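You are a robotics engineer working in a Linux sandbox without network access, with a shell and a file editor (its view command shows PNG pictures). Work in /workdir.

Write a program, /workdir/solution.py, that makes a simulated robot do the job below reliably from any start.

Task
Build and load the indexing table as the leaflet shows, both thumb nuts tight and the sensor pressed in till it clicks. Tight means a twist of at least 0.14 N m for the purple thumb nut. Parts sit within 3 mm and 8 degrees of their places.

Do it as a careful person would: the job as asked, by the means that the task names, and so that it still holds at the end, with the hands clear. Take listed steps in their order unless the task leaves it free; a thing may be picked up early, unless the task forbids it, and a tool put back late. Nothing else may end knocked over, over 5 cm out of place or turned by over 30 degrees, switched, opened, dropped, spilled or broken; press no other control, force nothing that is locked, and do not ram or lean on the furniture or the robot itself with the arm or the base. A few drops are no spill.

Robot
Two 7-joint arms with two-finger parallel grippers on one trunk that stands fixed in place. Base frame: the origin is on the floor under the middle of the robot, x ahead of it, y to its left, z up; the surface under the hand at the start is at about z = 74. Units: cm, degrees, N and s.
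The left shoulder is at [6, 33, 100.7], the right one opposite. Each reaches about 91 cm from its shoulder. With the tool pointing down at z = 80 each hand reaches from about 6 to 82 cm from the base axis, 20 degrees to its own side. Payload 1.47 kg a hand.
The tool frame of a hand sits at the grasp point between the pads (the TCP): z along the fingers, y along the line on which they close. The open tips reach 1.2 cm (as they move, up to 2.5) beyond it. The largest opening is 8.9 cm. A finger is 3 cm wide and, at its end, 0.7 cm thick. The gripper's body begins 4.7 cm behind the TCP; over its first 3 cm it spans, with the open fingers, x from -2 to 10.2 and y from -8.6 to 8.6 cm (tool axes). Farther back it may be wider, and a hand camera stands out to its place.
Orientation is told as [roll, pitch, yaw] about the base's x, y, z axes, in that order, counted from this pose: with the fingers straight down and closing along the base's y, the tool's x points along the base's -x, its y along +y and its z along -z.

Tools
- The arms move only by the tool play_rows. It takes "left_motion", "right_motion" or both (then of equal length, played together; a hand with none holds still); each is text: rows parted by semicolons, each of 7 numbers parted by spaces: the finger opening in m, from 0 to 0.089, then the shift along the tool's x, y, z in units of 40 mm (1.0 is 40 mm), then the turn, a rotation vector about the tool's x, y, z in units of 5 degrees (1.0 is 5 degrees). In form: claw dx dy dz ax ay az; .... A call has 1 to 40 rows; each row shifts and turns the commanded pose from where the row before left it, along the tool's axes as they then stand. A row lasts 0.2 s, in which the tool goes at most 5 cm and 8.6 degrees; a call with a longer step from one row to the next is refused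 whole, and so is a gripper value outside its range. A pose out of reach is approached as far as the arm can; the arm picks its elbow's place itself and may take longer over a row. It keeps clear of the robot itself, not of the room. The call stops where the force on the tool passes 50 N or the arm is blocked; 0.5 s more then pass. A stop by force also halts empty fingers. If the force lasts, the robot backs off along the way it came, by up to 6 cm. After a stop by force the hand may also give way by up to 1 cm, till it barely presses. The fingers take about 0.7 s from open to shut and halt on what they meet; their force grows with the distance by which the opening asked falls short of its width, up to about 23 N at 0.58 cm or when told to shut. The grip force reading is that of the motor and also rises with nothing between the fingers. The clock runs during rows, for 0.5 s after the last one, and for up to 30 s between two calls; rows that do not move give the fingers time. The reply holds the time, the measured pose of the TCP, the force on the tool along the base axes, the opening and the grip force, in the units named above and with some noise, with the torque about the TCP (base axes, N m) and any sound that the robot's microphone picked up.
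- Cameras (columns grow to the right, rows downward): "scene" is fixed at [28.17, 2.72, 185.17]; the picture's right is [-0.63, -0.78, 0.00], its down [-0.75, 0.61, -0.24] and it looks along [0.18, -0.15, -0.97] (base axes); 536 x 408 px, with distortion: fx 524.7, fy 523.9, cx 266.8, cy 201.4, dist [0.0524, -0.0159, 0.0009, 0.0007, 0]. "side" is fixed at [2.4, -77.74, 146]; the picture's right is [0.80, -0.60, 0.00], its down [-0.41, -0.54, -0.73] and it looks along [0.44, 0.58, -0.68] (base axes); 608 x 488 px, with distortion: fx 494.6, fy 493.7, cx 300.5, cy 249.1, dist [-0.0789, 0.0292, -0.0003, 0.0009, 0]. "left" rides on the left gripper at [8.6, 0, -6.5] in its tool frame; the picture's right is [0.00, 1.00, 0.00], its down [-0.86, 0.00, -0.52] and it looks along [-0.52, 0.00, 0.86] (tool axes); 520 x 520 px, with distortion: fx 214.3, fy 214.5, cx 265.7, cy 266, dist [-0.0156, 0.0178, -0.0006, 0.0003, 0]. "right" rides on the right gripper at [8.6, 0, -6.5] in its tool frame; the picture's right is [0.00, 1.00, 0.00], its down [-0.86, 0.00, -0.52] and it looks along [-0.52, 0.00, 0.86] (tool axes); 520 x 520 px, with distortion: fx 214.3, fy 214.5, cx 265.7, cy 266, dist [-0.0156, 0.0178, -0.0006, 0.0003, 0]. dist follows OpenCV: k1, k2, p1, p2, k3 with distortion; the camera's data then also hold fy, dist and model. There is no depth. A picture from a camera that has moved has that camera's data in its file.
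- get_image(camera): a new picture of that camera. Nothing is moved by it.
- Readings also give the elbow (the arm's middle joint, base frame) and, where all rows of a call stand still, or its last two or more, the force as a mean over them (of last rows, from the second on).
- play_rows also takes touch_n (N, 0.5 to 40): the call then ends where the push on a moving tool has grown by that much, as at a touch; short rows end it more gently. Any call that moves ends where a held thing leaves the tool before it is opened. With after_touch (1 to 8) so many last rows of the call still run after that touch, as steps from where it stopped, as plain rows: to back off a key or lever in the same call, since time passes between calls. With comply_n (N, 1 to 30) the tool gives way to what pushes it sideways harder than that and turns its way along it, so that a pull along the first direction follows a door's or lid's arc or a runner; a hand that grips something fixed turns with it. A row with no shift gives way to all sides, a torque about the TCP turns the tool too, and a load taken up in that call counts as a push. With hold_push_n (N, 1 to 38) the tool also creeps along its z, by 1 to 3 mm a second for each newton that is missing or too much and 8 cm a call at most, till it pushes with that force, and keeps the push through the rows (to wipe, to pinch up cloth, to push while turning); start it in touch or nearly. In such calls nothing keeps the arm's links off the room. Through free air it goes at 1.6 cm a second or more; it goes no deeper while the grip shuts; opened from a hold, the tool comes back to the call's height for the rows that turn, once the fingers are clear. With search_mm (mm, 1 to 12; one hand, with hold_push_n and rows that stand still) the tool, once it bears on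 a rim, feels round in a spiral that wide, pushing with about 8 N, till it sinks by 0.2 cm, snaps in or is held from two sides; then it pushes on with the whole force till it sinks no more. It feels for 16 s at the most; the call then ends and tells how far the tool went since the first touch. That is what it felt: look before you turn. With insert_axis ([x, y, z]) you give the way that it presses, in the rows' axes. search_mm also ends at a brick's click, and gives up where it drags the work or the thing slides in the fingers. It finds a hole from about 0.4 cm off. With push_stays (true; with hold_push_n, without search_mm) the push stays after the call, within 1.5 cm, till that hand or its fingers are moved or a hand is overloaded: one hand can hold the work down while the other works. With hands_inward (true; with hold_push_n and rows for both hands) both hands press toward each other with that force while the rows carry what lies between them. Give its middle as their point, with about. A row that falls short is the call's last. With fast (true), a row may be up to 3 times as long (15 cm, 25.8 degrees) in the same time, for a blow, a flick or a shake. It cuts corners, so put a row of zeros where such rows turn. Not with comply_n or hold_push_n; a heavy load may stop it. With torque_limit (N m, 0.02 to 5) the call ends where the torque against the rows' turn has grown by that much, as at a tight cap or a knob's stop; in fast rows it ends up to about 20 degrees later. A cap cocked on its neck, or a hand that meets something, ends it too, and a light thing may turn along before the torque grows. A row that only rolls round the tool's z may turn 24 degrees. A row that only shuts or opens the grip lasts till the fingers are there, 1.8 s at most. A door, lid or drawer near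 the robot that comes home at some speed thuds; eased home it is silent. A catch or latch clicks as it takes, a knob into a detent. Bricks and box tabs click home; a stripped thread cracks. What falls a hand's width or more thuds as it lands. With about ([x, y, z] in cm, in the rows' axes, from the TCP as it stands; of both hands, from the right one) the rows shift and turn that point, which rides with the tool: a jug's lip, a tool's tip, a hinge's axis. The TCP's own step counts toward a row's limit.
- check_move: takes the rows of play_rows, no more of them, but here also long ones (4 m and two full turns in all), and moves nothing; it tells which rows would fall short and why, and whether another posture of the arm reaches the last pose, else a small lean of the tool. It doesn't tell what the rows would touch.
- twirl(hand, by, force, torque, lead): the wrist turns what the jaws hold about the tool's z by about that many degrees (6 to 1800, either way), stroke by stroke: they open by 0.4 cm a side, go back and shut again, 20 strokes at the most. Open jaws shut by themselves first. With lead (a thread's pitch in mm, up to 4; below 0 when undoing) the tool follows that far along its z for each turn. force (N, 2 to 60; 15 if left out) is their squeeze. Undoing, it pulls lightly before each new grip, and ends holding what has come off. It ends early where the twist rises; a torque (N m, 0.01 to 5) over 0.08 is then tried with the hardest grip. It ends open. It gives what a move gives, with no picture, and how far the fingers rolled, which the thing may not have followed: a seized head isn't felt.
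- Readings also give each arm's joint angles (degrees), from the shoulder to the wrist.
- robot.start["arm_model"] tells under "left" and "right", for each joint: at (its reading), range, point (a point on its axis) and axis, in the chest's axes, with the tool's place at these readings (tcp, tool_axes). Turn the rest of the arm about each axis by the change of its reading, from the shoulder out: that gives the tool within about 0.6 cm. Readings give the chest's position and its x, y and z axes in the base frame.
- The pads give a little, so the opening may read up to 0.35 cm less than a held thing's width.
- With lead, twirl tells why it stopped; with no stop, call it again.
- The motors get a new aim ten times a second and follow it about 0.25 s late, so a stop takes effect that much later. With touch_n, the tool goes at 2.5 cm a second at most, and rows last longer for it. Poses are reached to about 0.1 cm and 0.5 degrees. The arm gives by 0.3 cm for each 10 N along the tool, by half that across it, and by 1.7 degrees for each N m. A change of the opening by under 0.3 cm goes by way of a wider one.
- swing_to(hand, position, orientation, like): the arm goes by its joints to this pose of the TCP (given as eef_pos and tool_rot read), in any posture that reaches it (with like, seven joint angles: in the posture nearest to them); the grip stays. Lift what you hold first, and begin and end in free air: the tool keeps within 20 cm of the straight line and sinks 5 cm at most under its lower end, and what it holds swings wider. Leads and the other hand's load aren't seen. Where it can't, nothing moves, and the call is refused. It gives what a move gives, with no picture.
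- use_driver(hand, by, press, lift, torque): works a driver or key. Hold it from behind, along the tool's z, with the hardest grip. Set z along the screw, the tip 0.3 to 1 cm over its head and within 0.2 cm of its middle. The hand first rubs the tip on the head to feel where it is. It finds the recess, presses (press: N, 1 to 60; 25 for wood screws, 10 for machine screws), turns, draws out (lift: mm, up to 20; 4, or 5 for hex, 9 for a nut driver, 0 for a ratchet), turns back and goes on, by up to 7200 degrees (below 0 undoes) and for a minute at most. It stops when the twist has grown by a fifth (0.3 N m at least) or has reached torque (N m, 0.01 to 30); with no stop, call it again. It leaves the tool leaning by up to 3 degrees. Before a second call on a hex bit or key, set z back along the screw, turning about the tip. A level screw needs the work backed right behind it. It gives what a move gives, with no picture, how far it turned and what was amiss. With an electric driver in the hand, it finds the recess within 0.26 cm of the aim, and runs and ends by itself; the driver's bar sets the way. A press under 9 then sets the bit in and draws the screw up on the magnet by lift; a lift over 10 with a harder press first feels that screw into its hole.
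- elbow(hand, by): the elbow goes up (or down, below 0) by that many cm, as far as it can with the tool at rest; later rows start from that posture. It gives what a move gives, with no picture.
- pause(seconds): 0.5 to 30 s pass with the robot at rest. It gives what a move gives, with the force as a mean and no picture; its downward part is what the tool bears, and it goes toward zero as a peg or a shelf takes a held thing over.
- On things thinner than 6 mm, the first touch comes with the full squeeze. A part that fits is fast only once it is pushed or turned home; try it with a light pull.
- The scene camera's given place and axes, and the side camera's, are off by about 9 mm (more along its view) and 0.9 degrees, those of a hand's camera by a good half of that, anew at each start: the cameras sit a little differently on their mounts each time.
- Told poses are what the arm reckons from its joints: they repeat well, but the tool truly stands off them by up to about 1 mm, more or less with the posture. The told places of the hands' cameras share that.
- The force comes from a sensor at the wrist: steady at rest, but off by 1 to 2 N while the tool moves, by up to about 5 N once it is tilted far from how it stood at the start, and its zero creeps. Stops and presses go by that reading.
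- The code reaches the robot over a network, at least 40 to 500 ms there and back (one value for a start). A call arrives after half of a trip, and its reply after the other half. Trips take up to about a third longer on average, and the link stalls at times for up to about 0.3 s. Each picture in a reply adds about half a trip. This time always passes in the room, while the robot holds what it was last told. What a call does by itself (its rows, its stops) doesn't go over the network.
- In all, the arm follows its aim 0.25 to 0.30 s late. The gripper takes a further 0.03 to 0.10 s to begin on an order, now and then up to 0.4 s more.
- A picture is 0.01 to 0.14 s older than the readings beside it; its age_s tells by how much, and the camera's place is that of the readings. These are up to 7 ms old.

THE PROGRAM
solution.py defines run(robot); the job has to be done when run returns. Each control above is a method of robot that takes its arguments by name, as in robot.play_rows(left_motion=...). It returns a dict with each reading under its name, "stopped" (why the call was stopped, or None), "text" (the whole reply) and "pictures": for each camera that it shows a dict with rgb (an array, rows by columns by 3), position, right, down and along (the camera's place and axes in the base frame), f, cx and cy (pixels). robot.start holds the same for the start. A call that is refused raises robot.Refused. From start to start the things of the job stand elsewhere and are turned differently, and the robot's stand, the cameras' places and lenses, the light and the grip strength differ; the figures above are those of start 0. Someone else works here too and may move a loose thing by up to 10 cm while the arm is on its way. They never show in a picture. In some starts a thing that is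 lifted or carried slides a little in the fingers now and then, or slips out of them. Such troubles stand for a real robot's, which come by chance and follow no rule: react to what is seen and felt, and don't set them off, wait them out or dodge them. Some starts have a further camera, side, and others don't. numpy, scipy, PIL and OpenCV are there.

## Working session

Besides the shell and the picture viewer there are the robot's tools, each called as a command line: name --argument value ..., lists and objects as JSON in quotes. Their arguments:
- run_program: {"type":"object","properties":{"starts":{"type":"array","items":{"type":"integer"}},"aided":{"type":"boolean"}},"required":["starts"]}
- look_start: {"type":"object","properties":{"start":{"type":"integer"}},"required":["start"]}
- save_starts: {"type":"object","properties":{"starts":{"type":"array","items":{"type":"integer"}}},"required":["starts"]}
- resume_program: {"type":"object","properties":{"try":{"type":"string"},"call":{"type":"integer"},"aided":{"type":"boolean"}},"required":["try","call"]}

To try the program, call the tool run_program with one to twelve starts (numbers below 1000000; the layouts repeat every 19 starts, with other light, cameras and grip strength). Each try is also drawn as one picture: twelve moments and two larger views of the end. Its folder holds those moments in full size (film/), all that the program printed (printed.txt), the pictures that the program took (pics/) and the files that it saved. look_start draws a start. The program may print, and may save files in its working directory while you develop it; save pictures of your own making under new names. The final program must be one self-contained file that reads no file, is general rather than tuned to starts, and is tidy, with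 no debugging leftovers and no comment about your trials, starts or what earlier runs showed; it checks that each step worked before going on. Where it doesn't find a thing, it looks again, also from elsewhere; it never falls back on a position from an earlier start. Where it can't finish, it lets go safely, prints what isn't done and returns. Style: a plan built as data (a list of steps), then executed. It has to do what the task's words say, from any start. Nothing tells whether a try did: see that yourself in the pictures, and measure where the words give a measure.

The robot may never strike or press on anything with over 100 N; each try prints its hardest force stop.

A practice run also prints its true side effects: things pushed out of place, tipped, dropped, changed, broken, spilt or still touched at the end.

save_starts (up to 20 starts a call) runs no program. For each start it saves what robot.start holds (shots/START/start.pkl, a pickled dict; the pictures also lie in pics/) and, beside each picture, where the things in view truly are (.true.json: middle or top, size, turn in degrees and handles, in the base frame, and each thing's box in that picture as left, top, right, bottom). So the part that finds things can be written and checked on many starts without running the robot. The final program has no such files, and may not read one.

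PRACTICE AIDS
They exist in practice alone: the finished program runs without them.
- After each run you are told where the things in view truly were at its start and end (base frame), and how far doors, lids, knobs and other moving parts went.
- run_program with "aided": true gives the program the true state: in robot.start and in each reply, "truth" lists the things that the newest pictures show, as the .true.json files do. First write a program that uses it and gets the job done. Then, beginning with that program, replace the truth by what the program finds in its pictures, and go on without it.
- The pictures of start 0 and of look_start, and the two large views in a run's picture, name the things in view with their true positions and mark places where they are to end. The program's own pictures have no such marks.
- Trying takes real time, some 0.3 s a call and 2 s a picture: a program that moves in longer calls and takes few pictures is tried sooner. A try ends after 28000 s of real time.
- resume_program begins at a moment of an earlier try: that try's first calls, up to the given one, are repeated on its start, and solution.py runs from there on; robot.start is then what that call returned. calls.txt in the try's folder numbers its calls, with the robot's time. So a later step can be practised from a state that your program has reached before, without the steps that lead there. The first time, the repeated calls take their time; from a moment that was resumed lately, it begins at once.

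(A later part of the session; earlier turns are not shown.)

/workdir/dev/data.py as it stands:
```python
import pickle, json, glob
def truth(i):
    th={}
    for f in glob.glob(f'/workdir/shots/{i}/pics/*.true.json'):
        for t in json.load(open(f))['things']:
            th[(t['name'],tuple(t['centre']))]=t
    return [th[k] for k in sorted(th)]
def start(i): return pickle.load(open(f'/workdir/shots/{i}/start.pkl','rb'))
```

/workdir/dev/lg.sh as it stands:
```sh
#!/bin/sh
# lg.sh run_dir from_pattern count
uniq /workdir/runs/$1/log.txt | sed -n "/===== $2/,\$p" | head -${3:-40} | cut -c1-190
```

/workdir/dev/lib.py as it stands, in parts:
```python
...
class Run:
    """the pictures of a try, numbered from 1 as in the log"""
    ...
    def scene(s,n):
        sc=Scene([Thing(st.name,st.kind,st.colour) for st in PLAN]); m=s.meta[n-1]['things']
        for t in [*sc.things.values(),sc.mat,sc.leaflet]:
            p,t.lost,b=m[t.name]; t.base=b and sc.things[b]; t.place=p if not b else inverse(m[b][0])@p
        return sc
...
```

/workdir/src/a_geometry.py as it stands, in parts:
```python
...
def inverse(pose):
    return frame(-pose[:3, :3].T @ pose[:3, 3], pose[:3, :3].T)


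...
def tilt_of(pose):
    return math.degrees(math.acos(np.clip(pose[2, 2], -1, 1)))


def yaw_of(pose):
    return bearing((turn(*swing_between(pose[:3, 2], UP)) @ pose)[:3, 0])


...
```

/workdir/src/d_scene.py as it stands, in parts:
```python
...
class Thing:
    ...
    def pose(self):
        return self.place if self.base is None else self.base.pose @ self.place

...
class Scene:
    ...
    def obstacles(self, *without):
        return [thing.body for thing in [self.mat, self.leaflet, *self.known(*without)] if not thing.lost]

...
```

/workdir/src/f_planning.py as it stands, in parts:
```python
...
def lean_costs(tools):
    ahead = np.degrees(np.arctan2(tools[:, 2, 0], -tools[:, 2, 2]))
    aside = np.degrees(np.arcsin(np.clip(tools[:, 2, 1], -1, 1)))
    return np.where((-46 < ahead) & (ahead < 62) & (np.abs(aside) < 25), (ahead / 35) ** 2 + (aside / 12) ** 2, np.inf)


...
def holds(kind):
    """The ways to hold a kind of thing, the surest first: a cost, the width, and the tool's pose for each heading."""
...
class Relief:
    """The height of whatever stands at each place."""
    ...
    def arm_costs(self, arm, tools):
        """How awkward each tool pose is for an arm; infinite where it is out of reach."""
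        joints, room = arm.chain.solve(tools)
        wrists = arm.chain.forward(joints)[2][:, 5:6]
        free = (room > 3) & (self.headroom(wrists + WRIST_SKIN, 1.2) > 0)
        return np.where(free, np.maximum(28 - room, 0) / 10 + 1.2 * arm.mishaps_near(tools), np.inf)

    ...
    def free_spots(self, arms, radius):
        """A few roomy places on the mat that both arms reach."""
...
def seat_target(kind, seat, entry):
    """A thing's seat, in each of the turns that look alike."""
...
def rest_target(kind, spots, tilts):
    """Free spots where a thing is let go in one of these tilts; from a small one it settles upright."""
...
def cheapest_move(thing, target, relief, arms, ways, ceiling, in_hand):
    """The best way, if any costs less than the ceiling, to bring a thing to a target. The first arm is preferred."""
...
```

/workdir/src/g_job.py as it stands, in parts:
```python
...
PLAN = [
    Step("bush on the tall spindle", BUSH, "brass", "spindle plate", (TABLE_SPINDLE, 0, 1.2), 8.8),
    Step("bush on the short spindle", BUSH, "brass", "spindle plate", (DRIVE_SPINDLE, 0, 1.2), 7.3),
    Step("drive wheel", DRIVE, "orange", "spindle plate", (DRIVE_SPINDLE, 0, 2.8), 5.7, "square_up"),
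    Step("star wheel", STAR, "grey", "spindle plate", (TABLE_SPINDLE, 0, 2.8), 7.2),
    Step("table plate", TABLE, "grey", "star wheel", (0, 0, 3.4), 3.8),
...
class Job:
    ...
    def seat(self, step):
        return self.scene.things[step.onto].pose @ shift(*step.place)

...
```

```bash
cd /workdir; dev/lg.sh 024_start62 "sensor" 130 | cut -c1-200
```

```text
[1564 p154] ===== sensor 1619
[1588 p157] find sensor [0.69] [ 43.41 -17.84  83.07] 0.0 53.81 1.41
[1588 p157] move sensor right final 0.27 pitch 0 leans 0 0 gaps 0.9 0.9 lift -0.0 held [ 0.   -0.    8.72] 1.75
[1597 p158] last look [-0.   -0.03 -0.  ] 0.63 0.75
[1604 p159] gripped 3.04 [-0.06 -0.02 -0.09] [-0.04  0.01 -0.  ] 0.54
[1613 p159] DROP [ 49.85 -11.59  87.7 ]
[1613 p159] TROUBLE slipped (injected) [ 34.7   4.3  -9.1 112.4   1.1  63.8 -68.8]
[1624 p162] find sensor [0.58, 0.63] [ 40.37 -22.97  76.34] 88.69 44.77 2.28
[1639 p165] find sensor [0.61, 0.61, 0.61, -0.17] [ 40.41 -22.94  76.26] 90.6 46.15 5.14
[1639 p165] move sensor right RELAY 13.41 pitch 90 leans 1 0 gaps 0.9 0.9 lift -0.0 held [ 4.8  -0.    1.67] 6.33
[1660 p166] last look [ 0.06 -0.02 -0.  ] 0.56 0.4
[1666 p167] gripped 3.0 [ 0.03  0.03 -0.11] [-0.07  0.02 -0.  ] 0.59
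[1682 p168] load [-0.   -0.01 -0.02] [ 0.08  0.   -0.07] 0.66
[1715 p171] find sensor [0.68] [33.11 23.34 76.3 ] 89.98 0.82 1.38
[1715 p171] move sensor right RELAY 14.12 pitch 90 leans 1 0 gaps 0.9 0.9 lift -0.0 held [ 4.8  -0.    1.67] 8.91
[1745 p172] last look [-0.11  0.09  0.  ] 0.5 0.43
[1751 p173] gripped 3.0 [-0.02 -0.08 -0.08] [ 0.01 -0.   -0.  ] 0.46
[1764 p174] load [ 0.01 -0.01 -0.14] [ 0.03  0.24 -0.06] 0.55
[1797 p177] find sensor [0.69] [33.25 23.35 76.32] 90.05 1.22 1.63
[1797 p177] move sensor right RELAY 14.21 pitch 90 leans 1 0 gaps 0.9 0.9 lift -0.0 held [ 4.8  -0.    1.67] 8.79
[1828 p178] last look [-0.11  0.06  0.  ] 0.51 0.43
[1834 p179] gripped 3.0 [-0.08 -0.02 -0.06] [ 0.03 -0.03 -0.  ] 0.43
[1847 p180] load [ 0.02  0.   -0.14] [-0.01  0.34  0.01] 0.55
[1879 p183] find sensor [0.69] [33.33 23.39 76.31] 90.1 0.41 1.47
[1879 p183] move sensor right RELAY 14.17 pitch 90 leans 1 0 gaps 0.9 0.9 lift -0.0 held [ 4.8  -0.    1.67] 7.85
[1907 p184] last look [-0.08  0.07  0.  ] 0.56 0.42
[1913 p185] gripped 3.0 [ 0.09 -0.02  0.02] [ 0.05 -0.01 -0.  ] 0.61
[1926 p186] load [-0.01 -0.01 -0.01] [ 0.02  0.08 -0.03] 0.64
[1957 p189] find sensor [0.69] [33.11 23.39 76.33] 89.98 0.45 1.45
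[1957 p189] move sensor right RELAY 14.15 pitch 90 leans 1 0 gaps 0.9 0.9 lift -0.0 held [ 4.8  -0.    1.67] 9.07
[1986 p190] last look [-0.1   0.06  0.  ] 0.57 0.45
[1993 p191] gripped 3.0 [-0.06 -0.01  0.03] [ 0.04  0.   -0.  ] 0.51
[2006 p192] load [ 0.03  0.   -0.19] [0.01 0.5  0.01] 0.64
[2037 p195] find sensor [0.69] [33.25 23.37 76.32] 90.01 0.64 1.36
[2037 p195] move sensor right RELAY 14.13 pitch 90 leans 0 0 gaps 0.9 0.9 lift -0.0 held [ 4.8  -0.    1.67] 8.47
[2067 p196] last look [-0.11  0.07  0.  ] 0.53 0.44
[2074 p197] gripped 3.0 [ 0.   -0.02 -0.01] [-0.04 -0.03 -0.  ] 0.51
[2086 p198] load [ 0.02  0.   -0.18] [-0.    0.35  0.  ] 0.6
[2118 p201] find sensor [0.69] [33.26 23.41 76.32] 90.04 0.01 1.33
[2118 p201] move sensor right RELAY 14.12 pitch 90 leans 0 0 gaps 0.9 0.9 lift -0.0 held [ 4.8  -0.    1.67] 9.39
[2148 p202] last look [-0.1   0.07  0.  ] 0.55 0.43
[2154 p203] gripped 3.0 [ 0.02  0.01 -0.04] [-0.03 -0.03 -0.  ] 0.46
[2167 p204] load [ 0.02  0.   -0.16] [0.03 0.42 0.04] 0.61
[2198 p207] find sensor [0.68] [33.19 23.39 76.33] 90.1 0.29 1.33
[2198 p207] move sensor right RELAY 14.13 pitch 90 leans 1 0 gaps 0.9 0.9 lift -0.0 held [ 4.8  -0.    1.67] 8.07
[2226 p208] last look [-0.1   0.11  0.  ] 0.52 0.44
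[2233 p209] gripped 3.0 [ 0.03 -0.02 -0.08] [-0.05 -0.02 -0.  ] 0.51
[2246 p210] load [ 0.02  0.01 -0.2 ] [0.02 0.45 0.03] 0.65
[2278 p213] find sensor [0.7] [33.21 23.29 76.31] 90.04 1.42 1.31
[2278 p213] move sensor right RELAY 14.19 pitch 90 leans 1 0 gaps 0.9 0.9 lift -0.0 held [ 4.8  -0.    1.67] 8.73
[2306 p214] last look [-0.13  0.08  0.  ] 0.53 0.43
[2312 p215] gripped 3.0 [-0.03 -0.04 -0.01] [-0.03  0.02  0.  ] 0.47
[2325 p216] load [ 0.02  0.01 -0.19] [-0.    0.33  0.02] 0.55
[2356 p219] find sensor [0.69] [33.35 23.4  76.34] 90.03 0.81 1.38
[2356 p219] move sensor right RELAY 14.17 pitch 90 leans 1 0 gaps 0.9 0.9 lift -0.0 held [ 4.8  -0.    1.67] 8.88
[2385 p220] last look [-0.09  0.05  0.  ] 0.54 0.44
[2392 p221] gripped 3.0 [ 0.03 -0.06 -0.01] [0.11 0.03 0.  ] 0.6
[2404 p222] load [-0.01 -0.   -0.02] [ 0.05 -0.08 -0.06] 0.66
[2436 p225] find sensor [0.68] [33.09 23.22 76.34] 89.93 0.92 1.46
[2436 p225] move sensor right RELAY 14.1 pitch 90 leans 0 0 gaps 0.9 0.9 lift -0.0 held [ 4.8  -0.    1.67] 9.05
[2467 p226] last look [-0.08  0.09  0.  ] 0.58 0.45
[2473 p227] gripped 3.0 [ 0.01 -0.1  -0.05] [ 0.13 -0.02 -0.  ] 0.63
[2486 p228] load [-0.01 -0.01 -0.03] [ 0.04 -0.07 -0.04] 0.68
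```

```bash
cd /workdir; cat dev/lib.py; cat dev/p1.py
```

```text
import glob,pickle,json,sys,time
for f in sorted(glob.glob('/workdir/src/*.py')): exec(compile(open(f).read(),f,'exec'))
np.set_printoptions(precision=2,suppress=True,linewidth=170)
def overlay(view,bodies,centre,w=60,out=400,others=(),text=''):
    x,y=view.project(np.array(centre,float)) if centre is not None else (260,260); s=out/(2*w)
    M=np.array([[s,0,out/2-s*x],[0,s,out/2-s*y]])
    im=cv2.warpAffine((255*(view.smooth[:,:,::-1]/255)**.8).astype('u1'),M,(out,out),flags=cv2.INTER_CUBIC)
    for i,(pr,pose) in enumerate(bodies):
        e=by_edges([(pr,np.eye(4))],[b for j,b in enumerate(bodies) if j!=i]+list(others))(view,pose,2)
        if not len(e.points): continue
        for p,o,wt in zip(view.project(e.points),e.offsets,e.weights):
            q=M@np.r_[p,1]; cv2.circle(im,(int(q[0]*16),int(q[1]*16)),16,(0,255,0) if abs(o)<1 and wt>.3 else (0,0,255),-1,cv2.LINE_AA,4)
    im=im[::-1,::-1].copy(); cv2.putText(im,text,(3,14),0,.45,(0,255,255),1); return im
def grid(ims,cols,name='/tmp/a.png'):
    ims=list(ims)
    while len(ims)%cols: ims.append(ims[0]*0)
    cv2.imwrite(name,np.vstack([np.hstack(ims[i:i+cols]) for i in range(0,len(ims),cols)]))
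KIND={'spindle plate':(PLATE,'grey'),'brass bush':(BUSH,'brass'),'orange drive wheel':(DRIVE,'orange'),'white star wheel':(STAR,'grey'),'round table plate':(TABLE,'grey'),'blue nest cup':(CUP,'blue'),'red test slug':(SLUG,'red'),'black test slug':(SLUG,'black'),'yellow test slug':(SLUG,'yellow'),'purple thumb nut':(NUT,'purple'),'green-headed sensor':(SENSOR,'green')}
def true_pose(t):
    k=KIND[t['name']][0]
    off={DRIVE:(1.0,0),SENSOR:(.08,.15)}.get(k,(0,0))
    return shift(*t['centre'])@turn(z=t['yaw'])@shift(-off[0],-off[1],-t['size'][2]/2)
def centre_of(th):
    off={DRIVE:(1.0,0),SENSOR:(.08,.15)}.get(th.kind,(0,0))
    return apply(th.pose,[*off,th.kind.height/2])
def compare(th,T):
    c=[t for t in T if KIND.get(t['name'])==(th.kind,th.colour)]
    t=min(c,key=lambda t:np.linalg.norm(centre_of(th)-t['centre']))
    return centre_of(th)-t['centre'],tilt_of(th.pose),t['tilt'],(wrap(yaw_of(th.pose)-t['yaw'],th.kind.period) if th.kind.period>15 and t['tilt']<20 else 0)
def load_pic(path,cams,opening=3):
    j=json.load(open(path[:-4]+'.json')); j['rgb']=cv2.imread(path)[:,:,::-1].copy()
    return View(j,cams['left' if 'left' in path else 'right'],opening)
class Run:
    """the pictures of a try, numbered from 1 as in the log"""
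    def __init__(s,name):
        s.dir='/workdir/runs/'+name; s.meta=pickle.load(open(s.dir+'/pics.pkl','rb'))
        s.files=sorted(glob.glob(s.dir+'/pics/*.png'),key=lambda f:int(f.split('/')[-1].split('_')[0]))
        s.files=s.files[len(s.files)-len(s.meta):]
    def cams(s,n):
        cams={}
        for k,(c,g) in s.meta[max(n-1,min(15,len(s.meta)-1))]['cams'].items(): cams[k]=Camera(); cams[k].correction,cams[k].gain=c,g
        return cams
    def view(s,n,cams=None): return load_pic(s.files[n-1],cams or s.cams(n),s.meta[n-1]['opening'])
    def scene(s,n):
        sc=Scene([Thing(st.name,st.kind,st.colour) for st in PLAN]); m=s.meta[n-1]['things']
        for t in [*sc.things.values(),sc.mat,sc.leaflet]:
            p,t.lost,b=m[t.name]; t.base=b and sc.things[b]; t.place=p if not b else inverse(m[b][0])@p
        return sc
def hsv(v): return cv2.cvtColor(v.smooth*np.float32(v.camera.gain),cv2.COLOR_RGB2HSV)
def triples(r):
    """(first picture number, step name, thing with its final measured pose) for each look_around before a take"""
    for i,m in enumerate(r.meta):
        if m['tag']=='take' and r.meta[i-1]['tag']=='look_at' and i+1<len(r.meta) and r.meta[i+1]['tag']=='take':
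            yield i-2,m['step'],r.scene(i+1)
def maskim(v,col,c,w,out):
    keep=v.smooth; m=v.mask(col)>127; e=m^(cv2.erode(m.astype('u1'),np.ones((2,2)))>0)
    v.smooth=keep.copy(); v.smooth[e]=(255,0,255); im=overlay(v,[],c,w,out); v.smooth=keep; return im
RUNS=lambda pat='*': [f.split('/')[-2] for f in sorted(glob.glob(f'/workdir/runs/{pat}/pics.pkl'))]
# planning stress test: things lying anywhere
from lib import *
import data
class R: pass
Arm.pose=property(lambda s:getattr(s,'_p',np.eye(4)))
rng=np.random.default_rng(int(sys.argv[1])); names=[n for n in RUNS('01[89]*') if n[-2:] not in('27','28','34')]; T0=time.time(); count=0; moves=[]
while time.time()-T0<float(sys.argv[2]):
    name=rng.choice(names); r=Run(name); step=PLAN[rng.choice([0,1,5,6,7,10,11,13,14,14,14])]
    n=[i for i,m in enumerate(r.meta) if m['step']==step.name and m['tag']=='take'][0]+1
    rb=R(); rb.start=data.start(int(name[-2:])%19); job=Job(rb); job.scene=sc=r.scene(n); th=sc.things[step.name]; k=th.kind
    rel=Relief(sc.obstacles(th)); a,b=th.middle,job.seat(step)[:3,3]
    for _ in range(200):
        c=a+rng.random()*(b-a)+rng.normal(0,6,3); att=turn(z=rng.uniform(0,360))@turn(y=rng.choice([90,90,180] if 180 in k.tilts else [90]))@turn(z=rng.choice([0,90,180,270]))@shift(z=-k.middle)
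        pts=apply(shift(c[0],c[1],0)@att,np.concatenate([p.skin[::7] for p in k.prisms])); h=rel.grown(0.15)[rel.cells(pts)]
        if np.ptp(h)<.1 and h.max()<77 and apply(inverse(sc.mat.pose),c)[0]>-15: break
    th.place=shift(c[0],c[1],h.max()-pts[:,2].min())@att; start=th.pose; log=[]; bad=None
    for arm in job.arms: arm._p=arm.ready
    for it in range(5):
        m=plan_move(th,seat_target(k,job.seat(step),step.entry),rel,sorted(job.arms,key=lambda a:a is not job.arm))
        if not m: bad='NO MOVE'; break
        job.arm=arm=m.arm; log.append(f"{arm.name[0]}{m.cost:.0f}/{180-tilt_of(m.pick.tool):.0f}>{180-tilt_of(m.place.tool):.0f}")
        load=apply(inverse(m.grasp),k.corners); fs=finger_skin(round(m.width+1.8,1),0)
        try:
            for leg,e,skin in (('view',viewpoint(arm,th.middle,rel,[],[],19,arm.lean_and_heading(arm.pose)[1],0),fs),('pick',m.pick.tool,fs),('place',m.place.tool,np.r_[fs,load]),('back',None,fs)):
                if e is None: route(arm,arm.ready,rel,skin)
                else: route(arm,e if leg=='view' else backed_off(e,4),rel,skin); arm._p=e
        except Trouble as e: bad=f'{leg}: {e}'; break
        if m.final: break
        th.place=m.place.tool@inverse(m.grasp)
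        if tilt_of(th.pose)<40: th.place=levelled(th.pose,k)
    else: bad='ENDLESS'
    count+=1; moves.append(it+1)
    if bad:
        mid=apply(start,k.middle*UP); o=min(sc.known(th),key=lambda o:np.linalg.norm(o.middle-mid))
        print(name[-2:],step.name,mid,'tilt',round(tilt_of(start)),'on plate',apply(inverse(sc.plate.pose),mid)[:2],'leaflet',apply(inverse(sc.leaflet.pose),mid)[1:],o.name,round(np.linalg.norm(o.middle-mid),1),log,bad,flush=True)
print(count,np.bincount(moves))
```

```bash
cd /workdir; cat src/e_arm.py; sed -n 1,259p src/d_scene.py
```

```text
# ---------------------------------------------------------------- the arms

WIDE_OPEN = 8.89
ROW_SHIFT, ROW_TURN, ROWS_PER_CALL = 4.5, 8.3, 40
CHEST_FRONT = 11.0


class Trouble(Exception):
    """A step did not work out as it should."""


class Missing(Trouble):
    """A thing is nowhere on the bench."""


def hand_pose(position, heading, lean=0.0):
    """Fingers down, the camera's side toward `heading`; a positive lean raises the camera."""
    return shift(*position) @ turn(z=heading) @ turn(x=180) @ turn(y=lean)


class Chain:
    """An arm's kinematics."""

    def __init__(self, start, name):
        model = start["arm_model"][name]
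        chest = frame(start["chest position"], np.array(start["chest axes"], float).T)
        self.readings, self.limits = np.array(model["at"]), np.array(model["range"])
        self.points = apply(chest, model["point"])
        self.axes = unit(np.array(model["axis"]) @ chest[:3, :3].T)
        self.tool = chest @ frame(model["tcp"], Rotation.from_matrix(np.array(model["tool_axes"]).T).as_matrix())
        self.shoulder = self.points[0]

    def forward(self, joints):
        """For rows of joint angles: the tool's place and axes, and each joint's point and axis."""
        turned, moved = np.eye(3)[None], np.zeros((len(joints), 3))
        points, axes = [], []
        for point, axis, angles in zip(self.points, self.axes, (joints - self.readings).T):
            points.append(turned @ point + moved)
            turned = turned @ Rotation.from_rotvec(np.outer(angles, axis), degrees=True).as_matrix()
            axes.append(turned @ axis)
            moved = points[-1] - turned @ point
        return turned @ self.tool[:3, 3] + moved, turned @ self.tool[:3, :3], np.stack(points, 1), np.stack(axes, 1)

    def solve(self, poses):
        """For each tool pose: the joint angles with the elbow up, and by how many degrees they clear their limits."""
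        poses = np.reshape(poses, (-1, 4, 4))
        places, wanted = poses[:, :3, 3], poses[:, :3, :3]
        joints = np.tile([0.0, 0, 0, 100, 0, 80, 0], (len(poses), 1))
        wrist = places - 25 * wanted[:, :, 2] - self.shoulder
        joints[:, 0] = self.axes[0, 2] * np.degrees(np.arctan2(wrist[:, 1], wrist[:, 0]))
        _, held, _, axes = self.forward(joints)
        joints[:, 6] = (rotation_vector(wanted @ held.transpose(0, 2, 1)) * axes[:, 6]).sum(1)
        moving = [0, 1, 3, 4, 5, 6]
        for _ in range(18):
            place, held, points, axes = self.forward(joints)
            miss = np.c_[places - place, 20 * np.radians(rotation_vector(wanted @ held.transpose(0, 2, 1)))]
            rates = np.concatenate([np.cross(axes, place[:, None] - points), 20 * axes], 2)[:, moving]
            step = np.linalg.solve(rates @ rates.transpose(0, 2, 1) + np.eye(6), rates @ miss[..., None])[..., 0]
            joints[:, moving] += np.degrees(step / np.maximum(1, 3 * np.abs(step).max(1))[:, None])
        joints[:, 6] = wrap(joints[:, 6])
        room = np.minimum(joints - self.limits[:, 0], self.limits[:, 1] - joints).min(1)
        elbow, forearm, bend, roll = joints[:, 3:].T
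        room = np.min([room, (elbow - 25) / 2, 120 - np.abs(forearm), bend + 10, 165 - np.abs(roll),
                       6 * self.clearance(carried(poses, HAND_CORNERS)[..., :2], points[:, 5:6, :2])], 0)
        return joints, np.where(np.linalg.norm(miss, axis=1) < 0.05, room, -90)

    def clearance(self, hands, wrists):
        """How many cm hand and wrist have to spare, seen from above, before the robot's chest and shoulders."""
        own, other = self.shoulder[:2], self.shoulder[:2] * (1, -1)
        gaps = [np.linalg.norm(points - shoulder, axis=2).min(1) - least
                for points, shoulder, least in ((hands, own, 10.5), (hands, other, 16), (wrists, other, 23))]
        return np.min([*gaps, hands[..., 0].min(1) - CHEST_FRONT], 0)


class Arm:
    """Moves one hand and keeps its last readings, its latest `goal` and the goals that ended in `mishaps`."""

    def __init__(self, robot, name):
        self.robot, self.name = robot, name
        self.chain, self.camera = Chain(robot.start, name), Camera()
        self.side = np.sign(self.chain.shoulder[1])
        self.ready = hand_pose((45, 12 * self.side, 104), -20 * self.side)
        self.parked = hand_pose((25, 60 * self.side, 108), 55 * self.side)
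        self.reply, self.heard = robot.start, ""
        self.goal, self.mishaps, self.claw = self.pose, [], min(self.opening, WIDE_OPEN)

    @property
    def pose(self):
        axes = Rotation.from_euler("xyz", self.reply[self.name + "_tool_rot"], degrees=True).as_matrix()
        return frame(self.reply[self.name + "_eef_pos"], axes) @ turn(y=180)

    @property
    def opening(self):
        return self.reply[self.name + "_gripper_width"]

    @property
    def joints(self):
        return np.array(self.reply[self.name + "_joint angles"])

    @property
    def clicked(self):
        return "snap" in self.heard or "click" in self.heard

    def mishaps_near(self, tools):
        return sum(np.linalg.norm(carried(tools, HAND_CORNERS) - apply(goal, HAND_CORNERS), axis=2).max(1) < 8
                   for goal in self.mishaps)

    def look(self):
        picture = self.robot.get_image(camera=self.name)["pictures"][self.name]
        return View(picture, self.camera, self.opening)

    def call(self, control, **arguments):
        try:
            self.reply = control(**arguments)
        except self.robot.Refused as refusal:
            raise Trouble(f"the robot refused a move: {refusal}") from refusal
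        self.heard += str(self.reply.get("heard") or "")

    def near(self, pose, distance, angle):
        miss = inverse(pose) @ self.pose
        return np.linalg.norm(miss[:3, 3]) < distance and np.linalg.norm(rotation_vector(miss)) < angle

    def play(self, poses, **options):
        """Play one row to each pose. Gives the reason why that stopped, if it did."""
        for first in range(0, len(poses), ROWS_PER_CALL):
            path = [self.pose, *poses[first:first + ROWS_PER_CALL]]
            steps = [inverse(before) @ after for before, after in zip(path, path[1:])]
            rows = [[self.claw / 100, *step[:3, 3] / 4, *rotation_vector(step) / 5] for step in steps]
            motion = ";".join(" ".join(f"{number:.5f}" for number in row) for row in rows)
            self.call(self.robot.play_rows, **{self.name + "_motion": motion}, **options)
            stopped = self.reply["stopped"] or ""
            if "left the tool" in stopped:
                raise Trouble("a part slipped out of the fingers")
            if stopped:
                return stopped
        return ""

    def lean_and_heading(self, pose):
        """The heading is counted so that the wrist's stop never lies between two of them."""
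        lean = swing_between(-UP, pose[:3, 2])
        outward = bearing(pose[:3, 3] - 25 * pose[:3, 2] - self.chain.shoulder)
        return lean, outward + wrap(bearing((turn(*-lean) @ pose)[:3, 0]) - outward)

    def line(self, start, end, pace=1.0):
        """Row poses along a straight line, easing in and out."""
        (lean0, heading0), (lean1, heading1) = self.lean_and_heading(start), self.lean_and_heading(end)
        if np.linalg.norm(rotation_vector(inverse(start) @ end)) < 10:
            heading1 = heading0 + wrap(heading1 - heading0)
        way, angle = end[:3, 3] - start[:3, 3], abs(heading1 - heading0) + np.linalg.norm(lean1 - lean0)
        rows = max(np.linalg.norm(way) / ROW_SHIFT, angle / ROW_TURN)
        steps = np.r_[0.5, np.ones(max(math.ceil(rows / pace - 1.1), 0)), 0.5, 0.1] if rows > 0.002 else np.ones(1)
        return [shift(*start[:3, 3] + share * way) @ turn(*lean0 + share * (lean1 - lean0))
                @ hand_pose((0, 0, 0), heading0 + share * (heading1 - heading0))
                for share in np.cumsum(steps) / steps.sum()]

    def path(self, waypoints, pace=1.0):
        return [pose for start, end in zip(waypoints, waypoints[1:]) for pose in self.line(start, end, pace)]

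    def move(self, *waypoints, pace=1.0):
        """Go through free air by these poses and come to rest."""
        end = self.goal = waypoints[-1]
        stopped = self.play(self.path([self.pose, *waypoints, end], pace))
        if not stopped and not self.near(end, 0.25, 0.7):
            stopped = self.play(self.path([self.pose, end, end], pace))
        if stopped or not self.near(end, 0.5, 2):
            raise Trouble(stopped or f"the {self.name} arm fell short of its aim")

    def feel(self, end, force, stride=0.4):
        """Shift the tool straight to a pose's place, or till it touches something. Tells whether it did."""
        start, self.goal = self.pose, end
        way = (end - start)[:3, 3]
        steps = [*spaced(0 * way, way, stride)[1:], way, way]
        return bool(self.play([shift(*step) @ start for step in steps], touch_n=force))

    def swing(self, pose):
        """Go to a pose in free air by the joints, ending with the elbow up."""
        angles = Rotation.from_matrix((pose @ turn(y=180))[:3, :3]).as_euler("xyz", degrees=True)
        self.call(self.robot.swing_to, hand=self.name, position=pose[:3, 3].tolist(), orientation=angles.tolist(),
                  like=self.chain.solve(pose)[0][0].tolist())

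    def grip(self, opening):
        self.claw = float(np.clip(opening, 0, WIDE_OPEN))
        self.play([self.pose] * 2)

    def twirl(self, by, torque, lead):
        """Screw on what lies between the jaws. Tells whether the twist rose to that torque."""
        self.call(self.robot.twirl, hand=self.name, by=by, force=20, torque=torque, lead=lead)
        self.claw = self.opening
        return "rose" in (self.reply["stopped"] or "")


# ---------------------------------------------------------------- what lies where

LEVELS = [75.0 + 1.2 * index for index in range(9)]   # the heights at which things are searched for
WORKSPACE = (14, 100, -80, 64)
LEAST_MERIT, FAIR_MERIT, SURE_MERIT = 0.42, 0.52, 0.62


class Thing:
    """Its place is counted from its `base`, the thing that it is mounted on, or else in the base frame."""

    def __init__(self, name, kind, colour):
        self.name, self.kind, self.colour = name, kind, colour
        self.base = self.place = None
        self.lost, self.finished = True, False

    @property
    def pose(self):
        return self.place if self.base is None else self.base.pose @ self.place

    @property
    def middle(self):
        return apply(self.pose, self.kind.middle * UP)

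    @property
    def body(self):
        return self.kind.prisms, self.pose

    def mount(self, base, place):
        self.base, self.place = base, shift(*place)

    def unmount(self):
        self.base, self.place = None, self.pose

    def reopen(self):
        """Its step has to be done again, finish and all."""
        self.unmount()
        self.finished = False

    def rests_on(self, other):
        return self is other or self.base is not None and self.base.rests_on(other)

    def colour_seen(self, views, pose, scale=0.65):
        """The share of its colour in the pictures along its silhouette, drawn at this scale."""
        loops = [silhouette(view, apply(pose, self.kind.main_corners))[1] for view in views]
        return np.median([sample(view.mask(self.colour), scale * loop + (1 - scale) * loop.mean(0)).mean()
                          for view, loop in zip(views, loops)])

    def edges(self, others=()):
        return by_edges([(self.kind.prisms, np.eye(4))], others)

    def outlines(self):
        with_stem = [by_outline(SENSOR.corners, "green grey black")] * (self.kind is SENSOR)
        return [by_outline(self.kind.main_corners, self.colour)] * self.kind.convex + with_stem


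def attitudes(kind):
    """The ways in which a small thing may lie, as turns."""
    rolls, step = ((0, 90), 10) if kind is SENSOR else ((0,), 45)
    upright = [turn(z=yaw) for yaw in range(0, min(kind.period, 180), 30)]
    return upright + [turn(z=way) @ turn(y=tilt) @ turn(z=roll)
                      for tilt in kind.tilts for way in range(0, 360 if tilt < 180 else 1, step) for roll in rolls]


def levelled(pose, kind):
    """The pose stood upright on the nearest surface."""
    x, y, z = apply(pose, kind.middle * UP)
    ground = min((BENCH, MAT_TOP, PLATE_TOP), key=lambda level: abs(level + kind.middle - z))
    return shift(x, y, ground) @ turn(z=yaw_of(pose))


def marks_seen(views, pose):
    """How clearly the sensor's lens and lamp show where this pose has them."""
    return sum(colour_share([view], apply(pose, [point]), colours)[0]
               for point, colours in SENSOR_MARKS for view in views
               if not hidden(apply(pose, [point]), view.eye, [(SENSOR.prisms, pose)])[0])


class Scene:
    def __init__(self, parts):
        self.mat, self.leaflet = Thing("mat", MAT, "teal"), Thing("leaflet", LEAFLET, "grey")
        self.plate = Thing("spindle plate", PLATE, "grey")
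        self.things = {thing.name: thing for thing in [self.plate, *parts]}

    def known(self, *without):
        return [thing for thing in self.things.values() if not thing.lost and thing not in without]

    def assembly(self, without=None):
        return [thing for thing in self.things.values() if (thing is self.plate or thing.base) and thing is not without]

    def loose(self):
        return [thing for thing in self.known() if thing not in self.assembly()]

    def riders(self, thing):
        """The parts of the assembly right above a thing."""
        offsets = {other: other.middle - thing.middle for other in self.assembly(thing)}
        return [other for other, (x, y, z) in offsets.items() if math.hypot(x, y) < 1 and z > 0]

    def skew(self, wheel):
        return wrap(yaw_of(inverse(self.plate.pose) @ wheel.pose), wheel.kind.period)

    def obstacles(self, *without):
        return [thing.body for thing in [self.mat, self.leaflet, *self.known(*without)] if not thing.lost]

    def edges_from(self, thing, others):
        """A matcher for a part of the assembly together with all that is mounted on it."""
        group = [each for each in self.assembly() if each.rests_on(thing)]
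        return by_edges([(each.kind.prisms, inverse(thing.pose) @ each.pose) for each in group],
                        [*others, *(each.body for each in self.assembly() if each not in group)])

    def find_mat(self, views):
        chart, poses = Chart(views, WORKSPACE, 0.8), [shift(z=BENCH) @ turn(z=yaw) for yaw in range(-45, 46, 2)]
        scores = (chart.contrast("teal", MAT_TOP, MAT.prisms[0], pose) for pose in poses)
        for guess in islice(chart.peaks(scores, poses, 0.3), 1):
            self.mat.place, _ = fit(views, [self.mat.edges()], guess, ON_LEVEL, (8, 5, 3, 2))
            self.mat.lost = False

    def find_leaflet(self, views):
        """Its sides, which lean back, show sharply on the planes of their own heights."""
        chart, poses = Chart(views, WORKSPACE, 0.8), [turn(z=yaw) for yaw in range(-45, 46, 3)]
        strip = Prism(rectangle(0, 6, -21, 21), 0, 1)
        scores = (chart.contrast("grey", BENCH, strip, pose) for pose in poses)
        fits = [fit(views, [self.leaflet.edges()], shift(z=BENCH) @ guess @ turn(y=-LEAFLET_SLOPE),
                    ON_LEVEL, (14, 10, 7, 5, 3)) for guess in islice(chart.peaks(scores, poses, 0.15), 8)]
        if fits and best_fit(fits)[1] > 0.25:
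            self.leaflet.place, self.leaflet.lost = best_fit(fits)[0], False

    def find_fixtures(self, views):
        """Find the mat, the leaflet and, roughly, the spindle plate. Tells whether mat and plate are there."""
        self.find_mat(views)
        self.find_leaflet(views)
        guess = next(self.guesses(self.plate, Chart(views, WORKSPACE, 0.5)), None)
        self.plate.place, self.plate.lost = None if guess is None else levelled(guess, PLATE), True
        return guess is not None and not self.mat.lost

    def taken(self, point, thing):
        """Whether a point lies in the leaflet, with its printed parts, or in another thing that looks alike."""
        if not self.leaflet.lost:
            _, across, before = apply(inverse(self.leaflet.pose), point)
            if abs(across) < 21.5 and before < 0.5:
                return True
        alike = [other for other in self.known(thing) if COLOURS[other.colour][0] == COLOURS[thing.colour][0]]
        return any(np.linalg.norm((other.middle - point)[:2]) < min(other.kind.radius + 0.7, 5)
                   for other in alike if thing.kind.tilts or other not in self.assembly())

    def guesses(self, thing, chart):
        kind = thing.kind
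        levels = LEVELS if kind.tilts else LEVELS[1:2] if kind is PLATE else LEVELS[:3]
        yaws = [0] if kind.period == ROUND else range(0, kind.period, 60 if kind.tilts else 6)
        poses = [shift(z=z - kind.middle) @ turn(z=yaw) for z in levels for yaw in yaws]
        scores = (chart.contrast(thing.colour, z, kind.prisms[0], turn(z=yaw)) for z in levels for yaw in yaws)
        for pose in chart.peaks(scores, poses, 0.2):
            if not self.taken(apply(pose, kind.middle * UP), thing):
                yield pose

    def measure(self, thing, views, guess):
        """The pose of a thing near a guess, in whatever way it lies, and the merit of that fit from 0 to 1."""
        kind, middle = thing.kind, apply(guess, thing.kind.middle * UP)
        near = [other.body for other in self.known(thing) if kind is not PLATE
                and np.linalg.norm(other.middle - middle) < other.kind.radius + kind.radius + 3]
        views = [view for view in views if view.shows(view.project(middle))]
        views = sorted(views, key=lambda view: np.linalg.norm(view.eye - middle))[:4]
        if len(views) < 2:
            return guess, 0.0
        outlines, edges = thing.outlines(), [self.edges_from(thing, []) if kind is PLATE else thing.edges(near)]

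        def refined(pose, spread):
            pose, support = fit(views, edges, pose, spread, (3, 2, 2) if kind.tilts else (9, 6, 4, 3, 2, 2))
            outline = fit(views, outlines, pose, AT_REST, (3,))[1] if kind.tilts else support
            return pose, (support + outline) / 2 - self.doubt(thing, views, pose, near)

        starts = [guess] + [guess @ turn(z=180)] * (kind is PLATE)
        if kind.tilts:
            starts += [shift(*middle) @ attitude @ shift(z=-kind.middle) for attitude in attitudes(kind)]
        if kind is SENSOR:
            stem = np.outer(np.arange(0.5, 6.5), UP)
            starts[7:] = sorted((pose for pose in starts[7:] if BENCH < pose[2, 3] < PLATE_TOP + 2),
                                key=lambda pose: -colour_share(views, apply(pose, stem), "grey black").sum())[:30]
        rough = sorted((fit(views, outlines, pose, FREE, (12, 7, 4, 3)) for pose in starts), key=lambda each: -each[1])
        tilts = [round(tilt_of(pose) / 45) for pose, _ in rough]
        pose, merit = best_fit(refined(pose, FREE) for rank, (pose, _) in enumerate(rough)
                               if rank < 6 or tilts[rank] not in tilts[:rank])
        upright = levelled(pose, kind)
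        if abs(upright[2, 3] + kind.middle - apply(pose, kind.middle * UP)[2]) < 0.6:
            level = refined(fit(views, outlines, upright, ON_LEVEL, (5, 3))[0], ON_LEVEL)
            pose, merit = level if level[1] > merit - 0.06 else (pose, merit)
        return self.right_way_round(kind, views, pose), merit

    def doubt(self, thing, views, pose, near):
        """What speaks against a pose: sunk, floating, far off, in a neighbour, colour lacking or spilling over."""
        corners, place = apply(pose, thing.kind.corners), (inverse(self.mat.pose) @ pose)[:2, 3]
        foot, off_the_mat = corners[:, 2].min(), (np.abs(place) - MAT.prisms[0].high[:2]).max()
        excess = [BENCH - 0.3 - foot, foot - MAT_TOP - (11 if near else 0.7), off_the_mat - 12]
        if thing.kind.tilts:
            dark_behind = thing.colour == "black" and place[0] < MAT.prisms[0].low[0] + 6   # beyond the bench's edge
            excess += [min(buried(0.7 * corners + 0.3 * corners.mean(0), near).mean(), 0.3),
                       0.7 - thing.colour_seen(views, pose),
                       thing.colour_seen(views, pose, 1.35) - (0.45 if dark_behind else 0.08)]
        return sum(weight * max(each, 0) for weight, each in zip((1, 0.2, 0.01, 1, 0.5, 0.9), excess))

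    def right_way_round(self, kind, views, pose):
        if kind is SENSOR:
            return max((pose, pose @ turn(z=180)), key=lambda each: marks_seen(views, each))
        if kind.period != ROUND:
            return pose
        axis, middle = pose[:3, 2], apply(pose, kind.middle * UP)
        if kind.reversible:   # a thing that has toppled off the mat has its top away from it
            place = apply(inverse(self.mat.pose), middle)
            away = unit(place - np.clip(place, MAT.prisms[0].low + 1, MAT.prisms[0].high - 1))
            axis = axis if axis @ (UP + 0.3 * self.mat.pose[:3, :3] @ away) > 0 else -axis
        upright = shift(*middle) @ turn(z=bearing(axis))
        return upright @ turn(y=math.degrees(math.acos(np.clip(axis[2], -1, 1)))) @ shift(z=-kind.middle)

    def find(self, thing, chart):
        """Search a chart for a thing, first where it was last. Gives the merit of the find, or 0."""
        fits = [(None, LEAST_MERIT)]
        for guess in chain([] if thing.lost else [thing.pose], islice(self.guesses(thing, chart), 6)):
            pose, merit = self.measure(thing, chart.views, guess)
            if not self.taken(apply(pose, thing.kind.middle * UP), thing):
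                fits.append((pose, merit))
            if best_fit(fits)[1] > SURE_MERIT:
                break
        pose, merit = best_fit(fits)
        thing.lost = pose is None
        thing.merit = [round(float(each[1]), 2) for each in fits[1:]] #DEBUG
        if not thing.lost:
            thing.base, thing.place = None, pose
        return 0.0 if thing.lost else merit

    def review(self, chart):
        """Notice the loose things that are no longer where they were, and search the chart for all that are lost."""
        for thing in self.loose():
            views = [view for view in chart.views if self.in_sight(thing, view)]
            thing.lost = len(views) > 1 and thing.colour_seen(views, thing.pose) < 0.15
        for thing in sorted(self.things.values(), key=lambda each: -each.kind.radius):
            if thing.lost and thing is not self.plate:
                self.find(thing, chart)

    def in_sight(self, thing, view):
        return (np.linalg.norm(view.eye - thing.middle) < 40 and view.shows(view.project(thing.middle))
                and not hidden(thing.middle[None], view.eye, [other.body for other in self.known(thing)])[0])

    def calibrate_on_plate(self, views):
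        """The plate's outline leaves open which way round it lies; its label, socket and spindles tell."""
        (pose,), _ = calibrate(views, self.plate.outlines(), [self.plate.pose], (25, 16, 10, 6))
        edges = [self.plate.edges()]
        pose, _ = best_fit(fit(views, edges, guess, ON_LEVEL, (6, 4)) for guess in (pose, pose @ turn(z=180)))
        (self.plate.place,), support = calibrate(views, edges, [pose], (6, 4, 3, 2, 2))
        self.plate.lost = support < LEAST_MERIT
        self.plate.merit = support #DEBUG
        self.find_mat(views)
        self.find_leaflet(views)

    def calibrate_on_parts(self, views):
        level = [thing for thing in self.known() if tilt_of(thing.pose) < 0.1]
        poses, _ = calibrate(views, [thing.edges() for thing in level], [thing.pose for thing in level], (3, 2, 2, 2))
        for thing, pose in zip(level, poses):
            thing.place = pose
```

```bash
cd /workdir/dev; cat > p2.py <<'EOF'
from lib import *
import data
class R: pass
name=sys.argv[1]; n=int(sys.argv[2]); r=Run(name)
rb=R(); rb.start=data.start(int(name[-2:])%19); job=Job(rb); job.scene=sc=r.scene(n)
step=[s for s in PLAN if s.name==r.meta[n-1]['step']][0]; th=sc.things[step.name]; k=th.kind
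print(th.pose, 'plate', sc.plate.pose[:3,3], yaw_of(sc.plate.pose), 'mat', sc.mat.pose[:3,3], yaw_of(sc.mat.pose), 'leaflet', sc.leaflet.pose[:3,3])
rel=Relief(sc.obstacles(th))
spots=rel.free_spots(job.arms,k.radius); print(spots, rel.free_spots(job.arms,k.height/2))
for nm,t in (('seat',seat_target(k,job.seat(step),step.entry)),('rest',rest_target(k,spots,(0,)))):
    m=cheapest_move(th,t,rel,job.arms,holds(k),60,False)
    if m: print(nm,m.cost,m.arm.name,'pitch',180-tilt_of(m.grasp),'leans',180-tilt_of(m.pick.tool),180-tilt_of(m.place.tool),m.pick.gap,m.place.gap,inverse(m.grasp)[:3,3],'lean costs',lean_costs(np.array([m.pick.tool,m.place.tool])),'arm',rel.arm_costs(m.arm,np.array([m.pick.tool,m.place.tool])))
    else: print(nm,None)
EOF
OMP_NUM_THREADS=1 python p2.py 024_start62 166; OMP_NUM_THREADS=1 python p2.py 024_start62 178
```

```text
[[ -0.02  -0.71  -0.71  45.98]
 [  0.01   0.71  -0.71 -17.39]
 [  1.    -0.02  -0.01  76.35]
 [  0.     0.     0.     1.  ]] plate [49.09  0.02 75.2 ] 96.98989113739846 mat [40.77 -1.21 74.  ] -1.8456301632321601 leaflet [62.02  9.62 74.  ]
[array([30.55, -6.3 ]), array([30.55,  1.8 ]), array([37.3, 20.7])] [array([36.4, 23.4]), array([ 36.4 , -23.85]), array([32.35, -8.1 ])]
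seat None
rest 8.080174040653228 left pitch 59.999999999999986 leans 30.623259341157365 59.999999999999986 0.9 0.9 [-4.16 -0.    4.97] lean costs [0.77 2.94] arm [0.97 1.28]
[[-0.    0.   -1.   41.11]
 [ 0.02  1.    0.   23.34]
 [ 1.   -0.02 -0.   76.32]
 [ 0.    0.    0.    1.  ]] plate [49.09  0.02 75.2 ] 96.98989113739846 mat [40.77 -1.21 74.  ] -1.8456301632321601 leaflet [62.02  9.62 74.  ]
[array([30.55, -6.3 ]), array([30.55,  1.8 ]), array([37.3, 20.7])] [array([36.4, 23.4]), array([ 36.4 , -23.85]), array([32.35, -8.1 ])]
seat None
rest 10.959886592681208 right pitch 59.999999999999986 leans 30.075272114537455 59.999999999999986 0.9 0.9 [-1.56 -0.    3.32] lean costs [0.75 2.94] arm [2.06 2.14]
```

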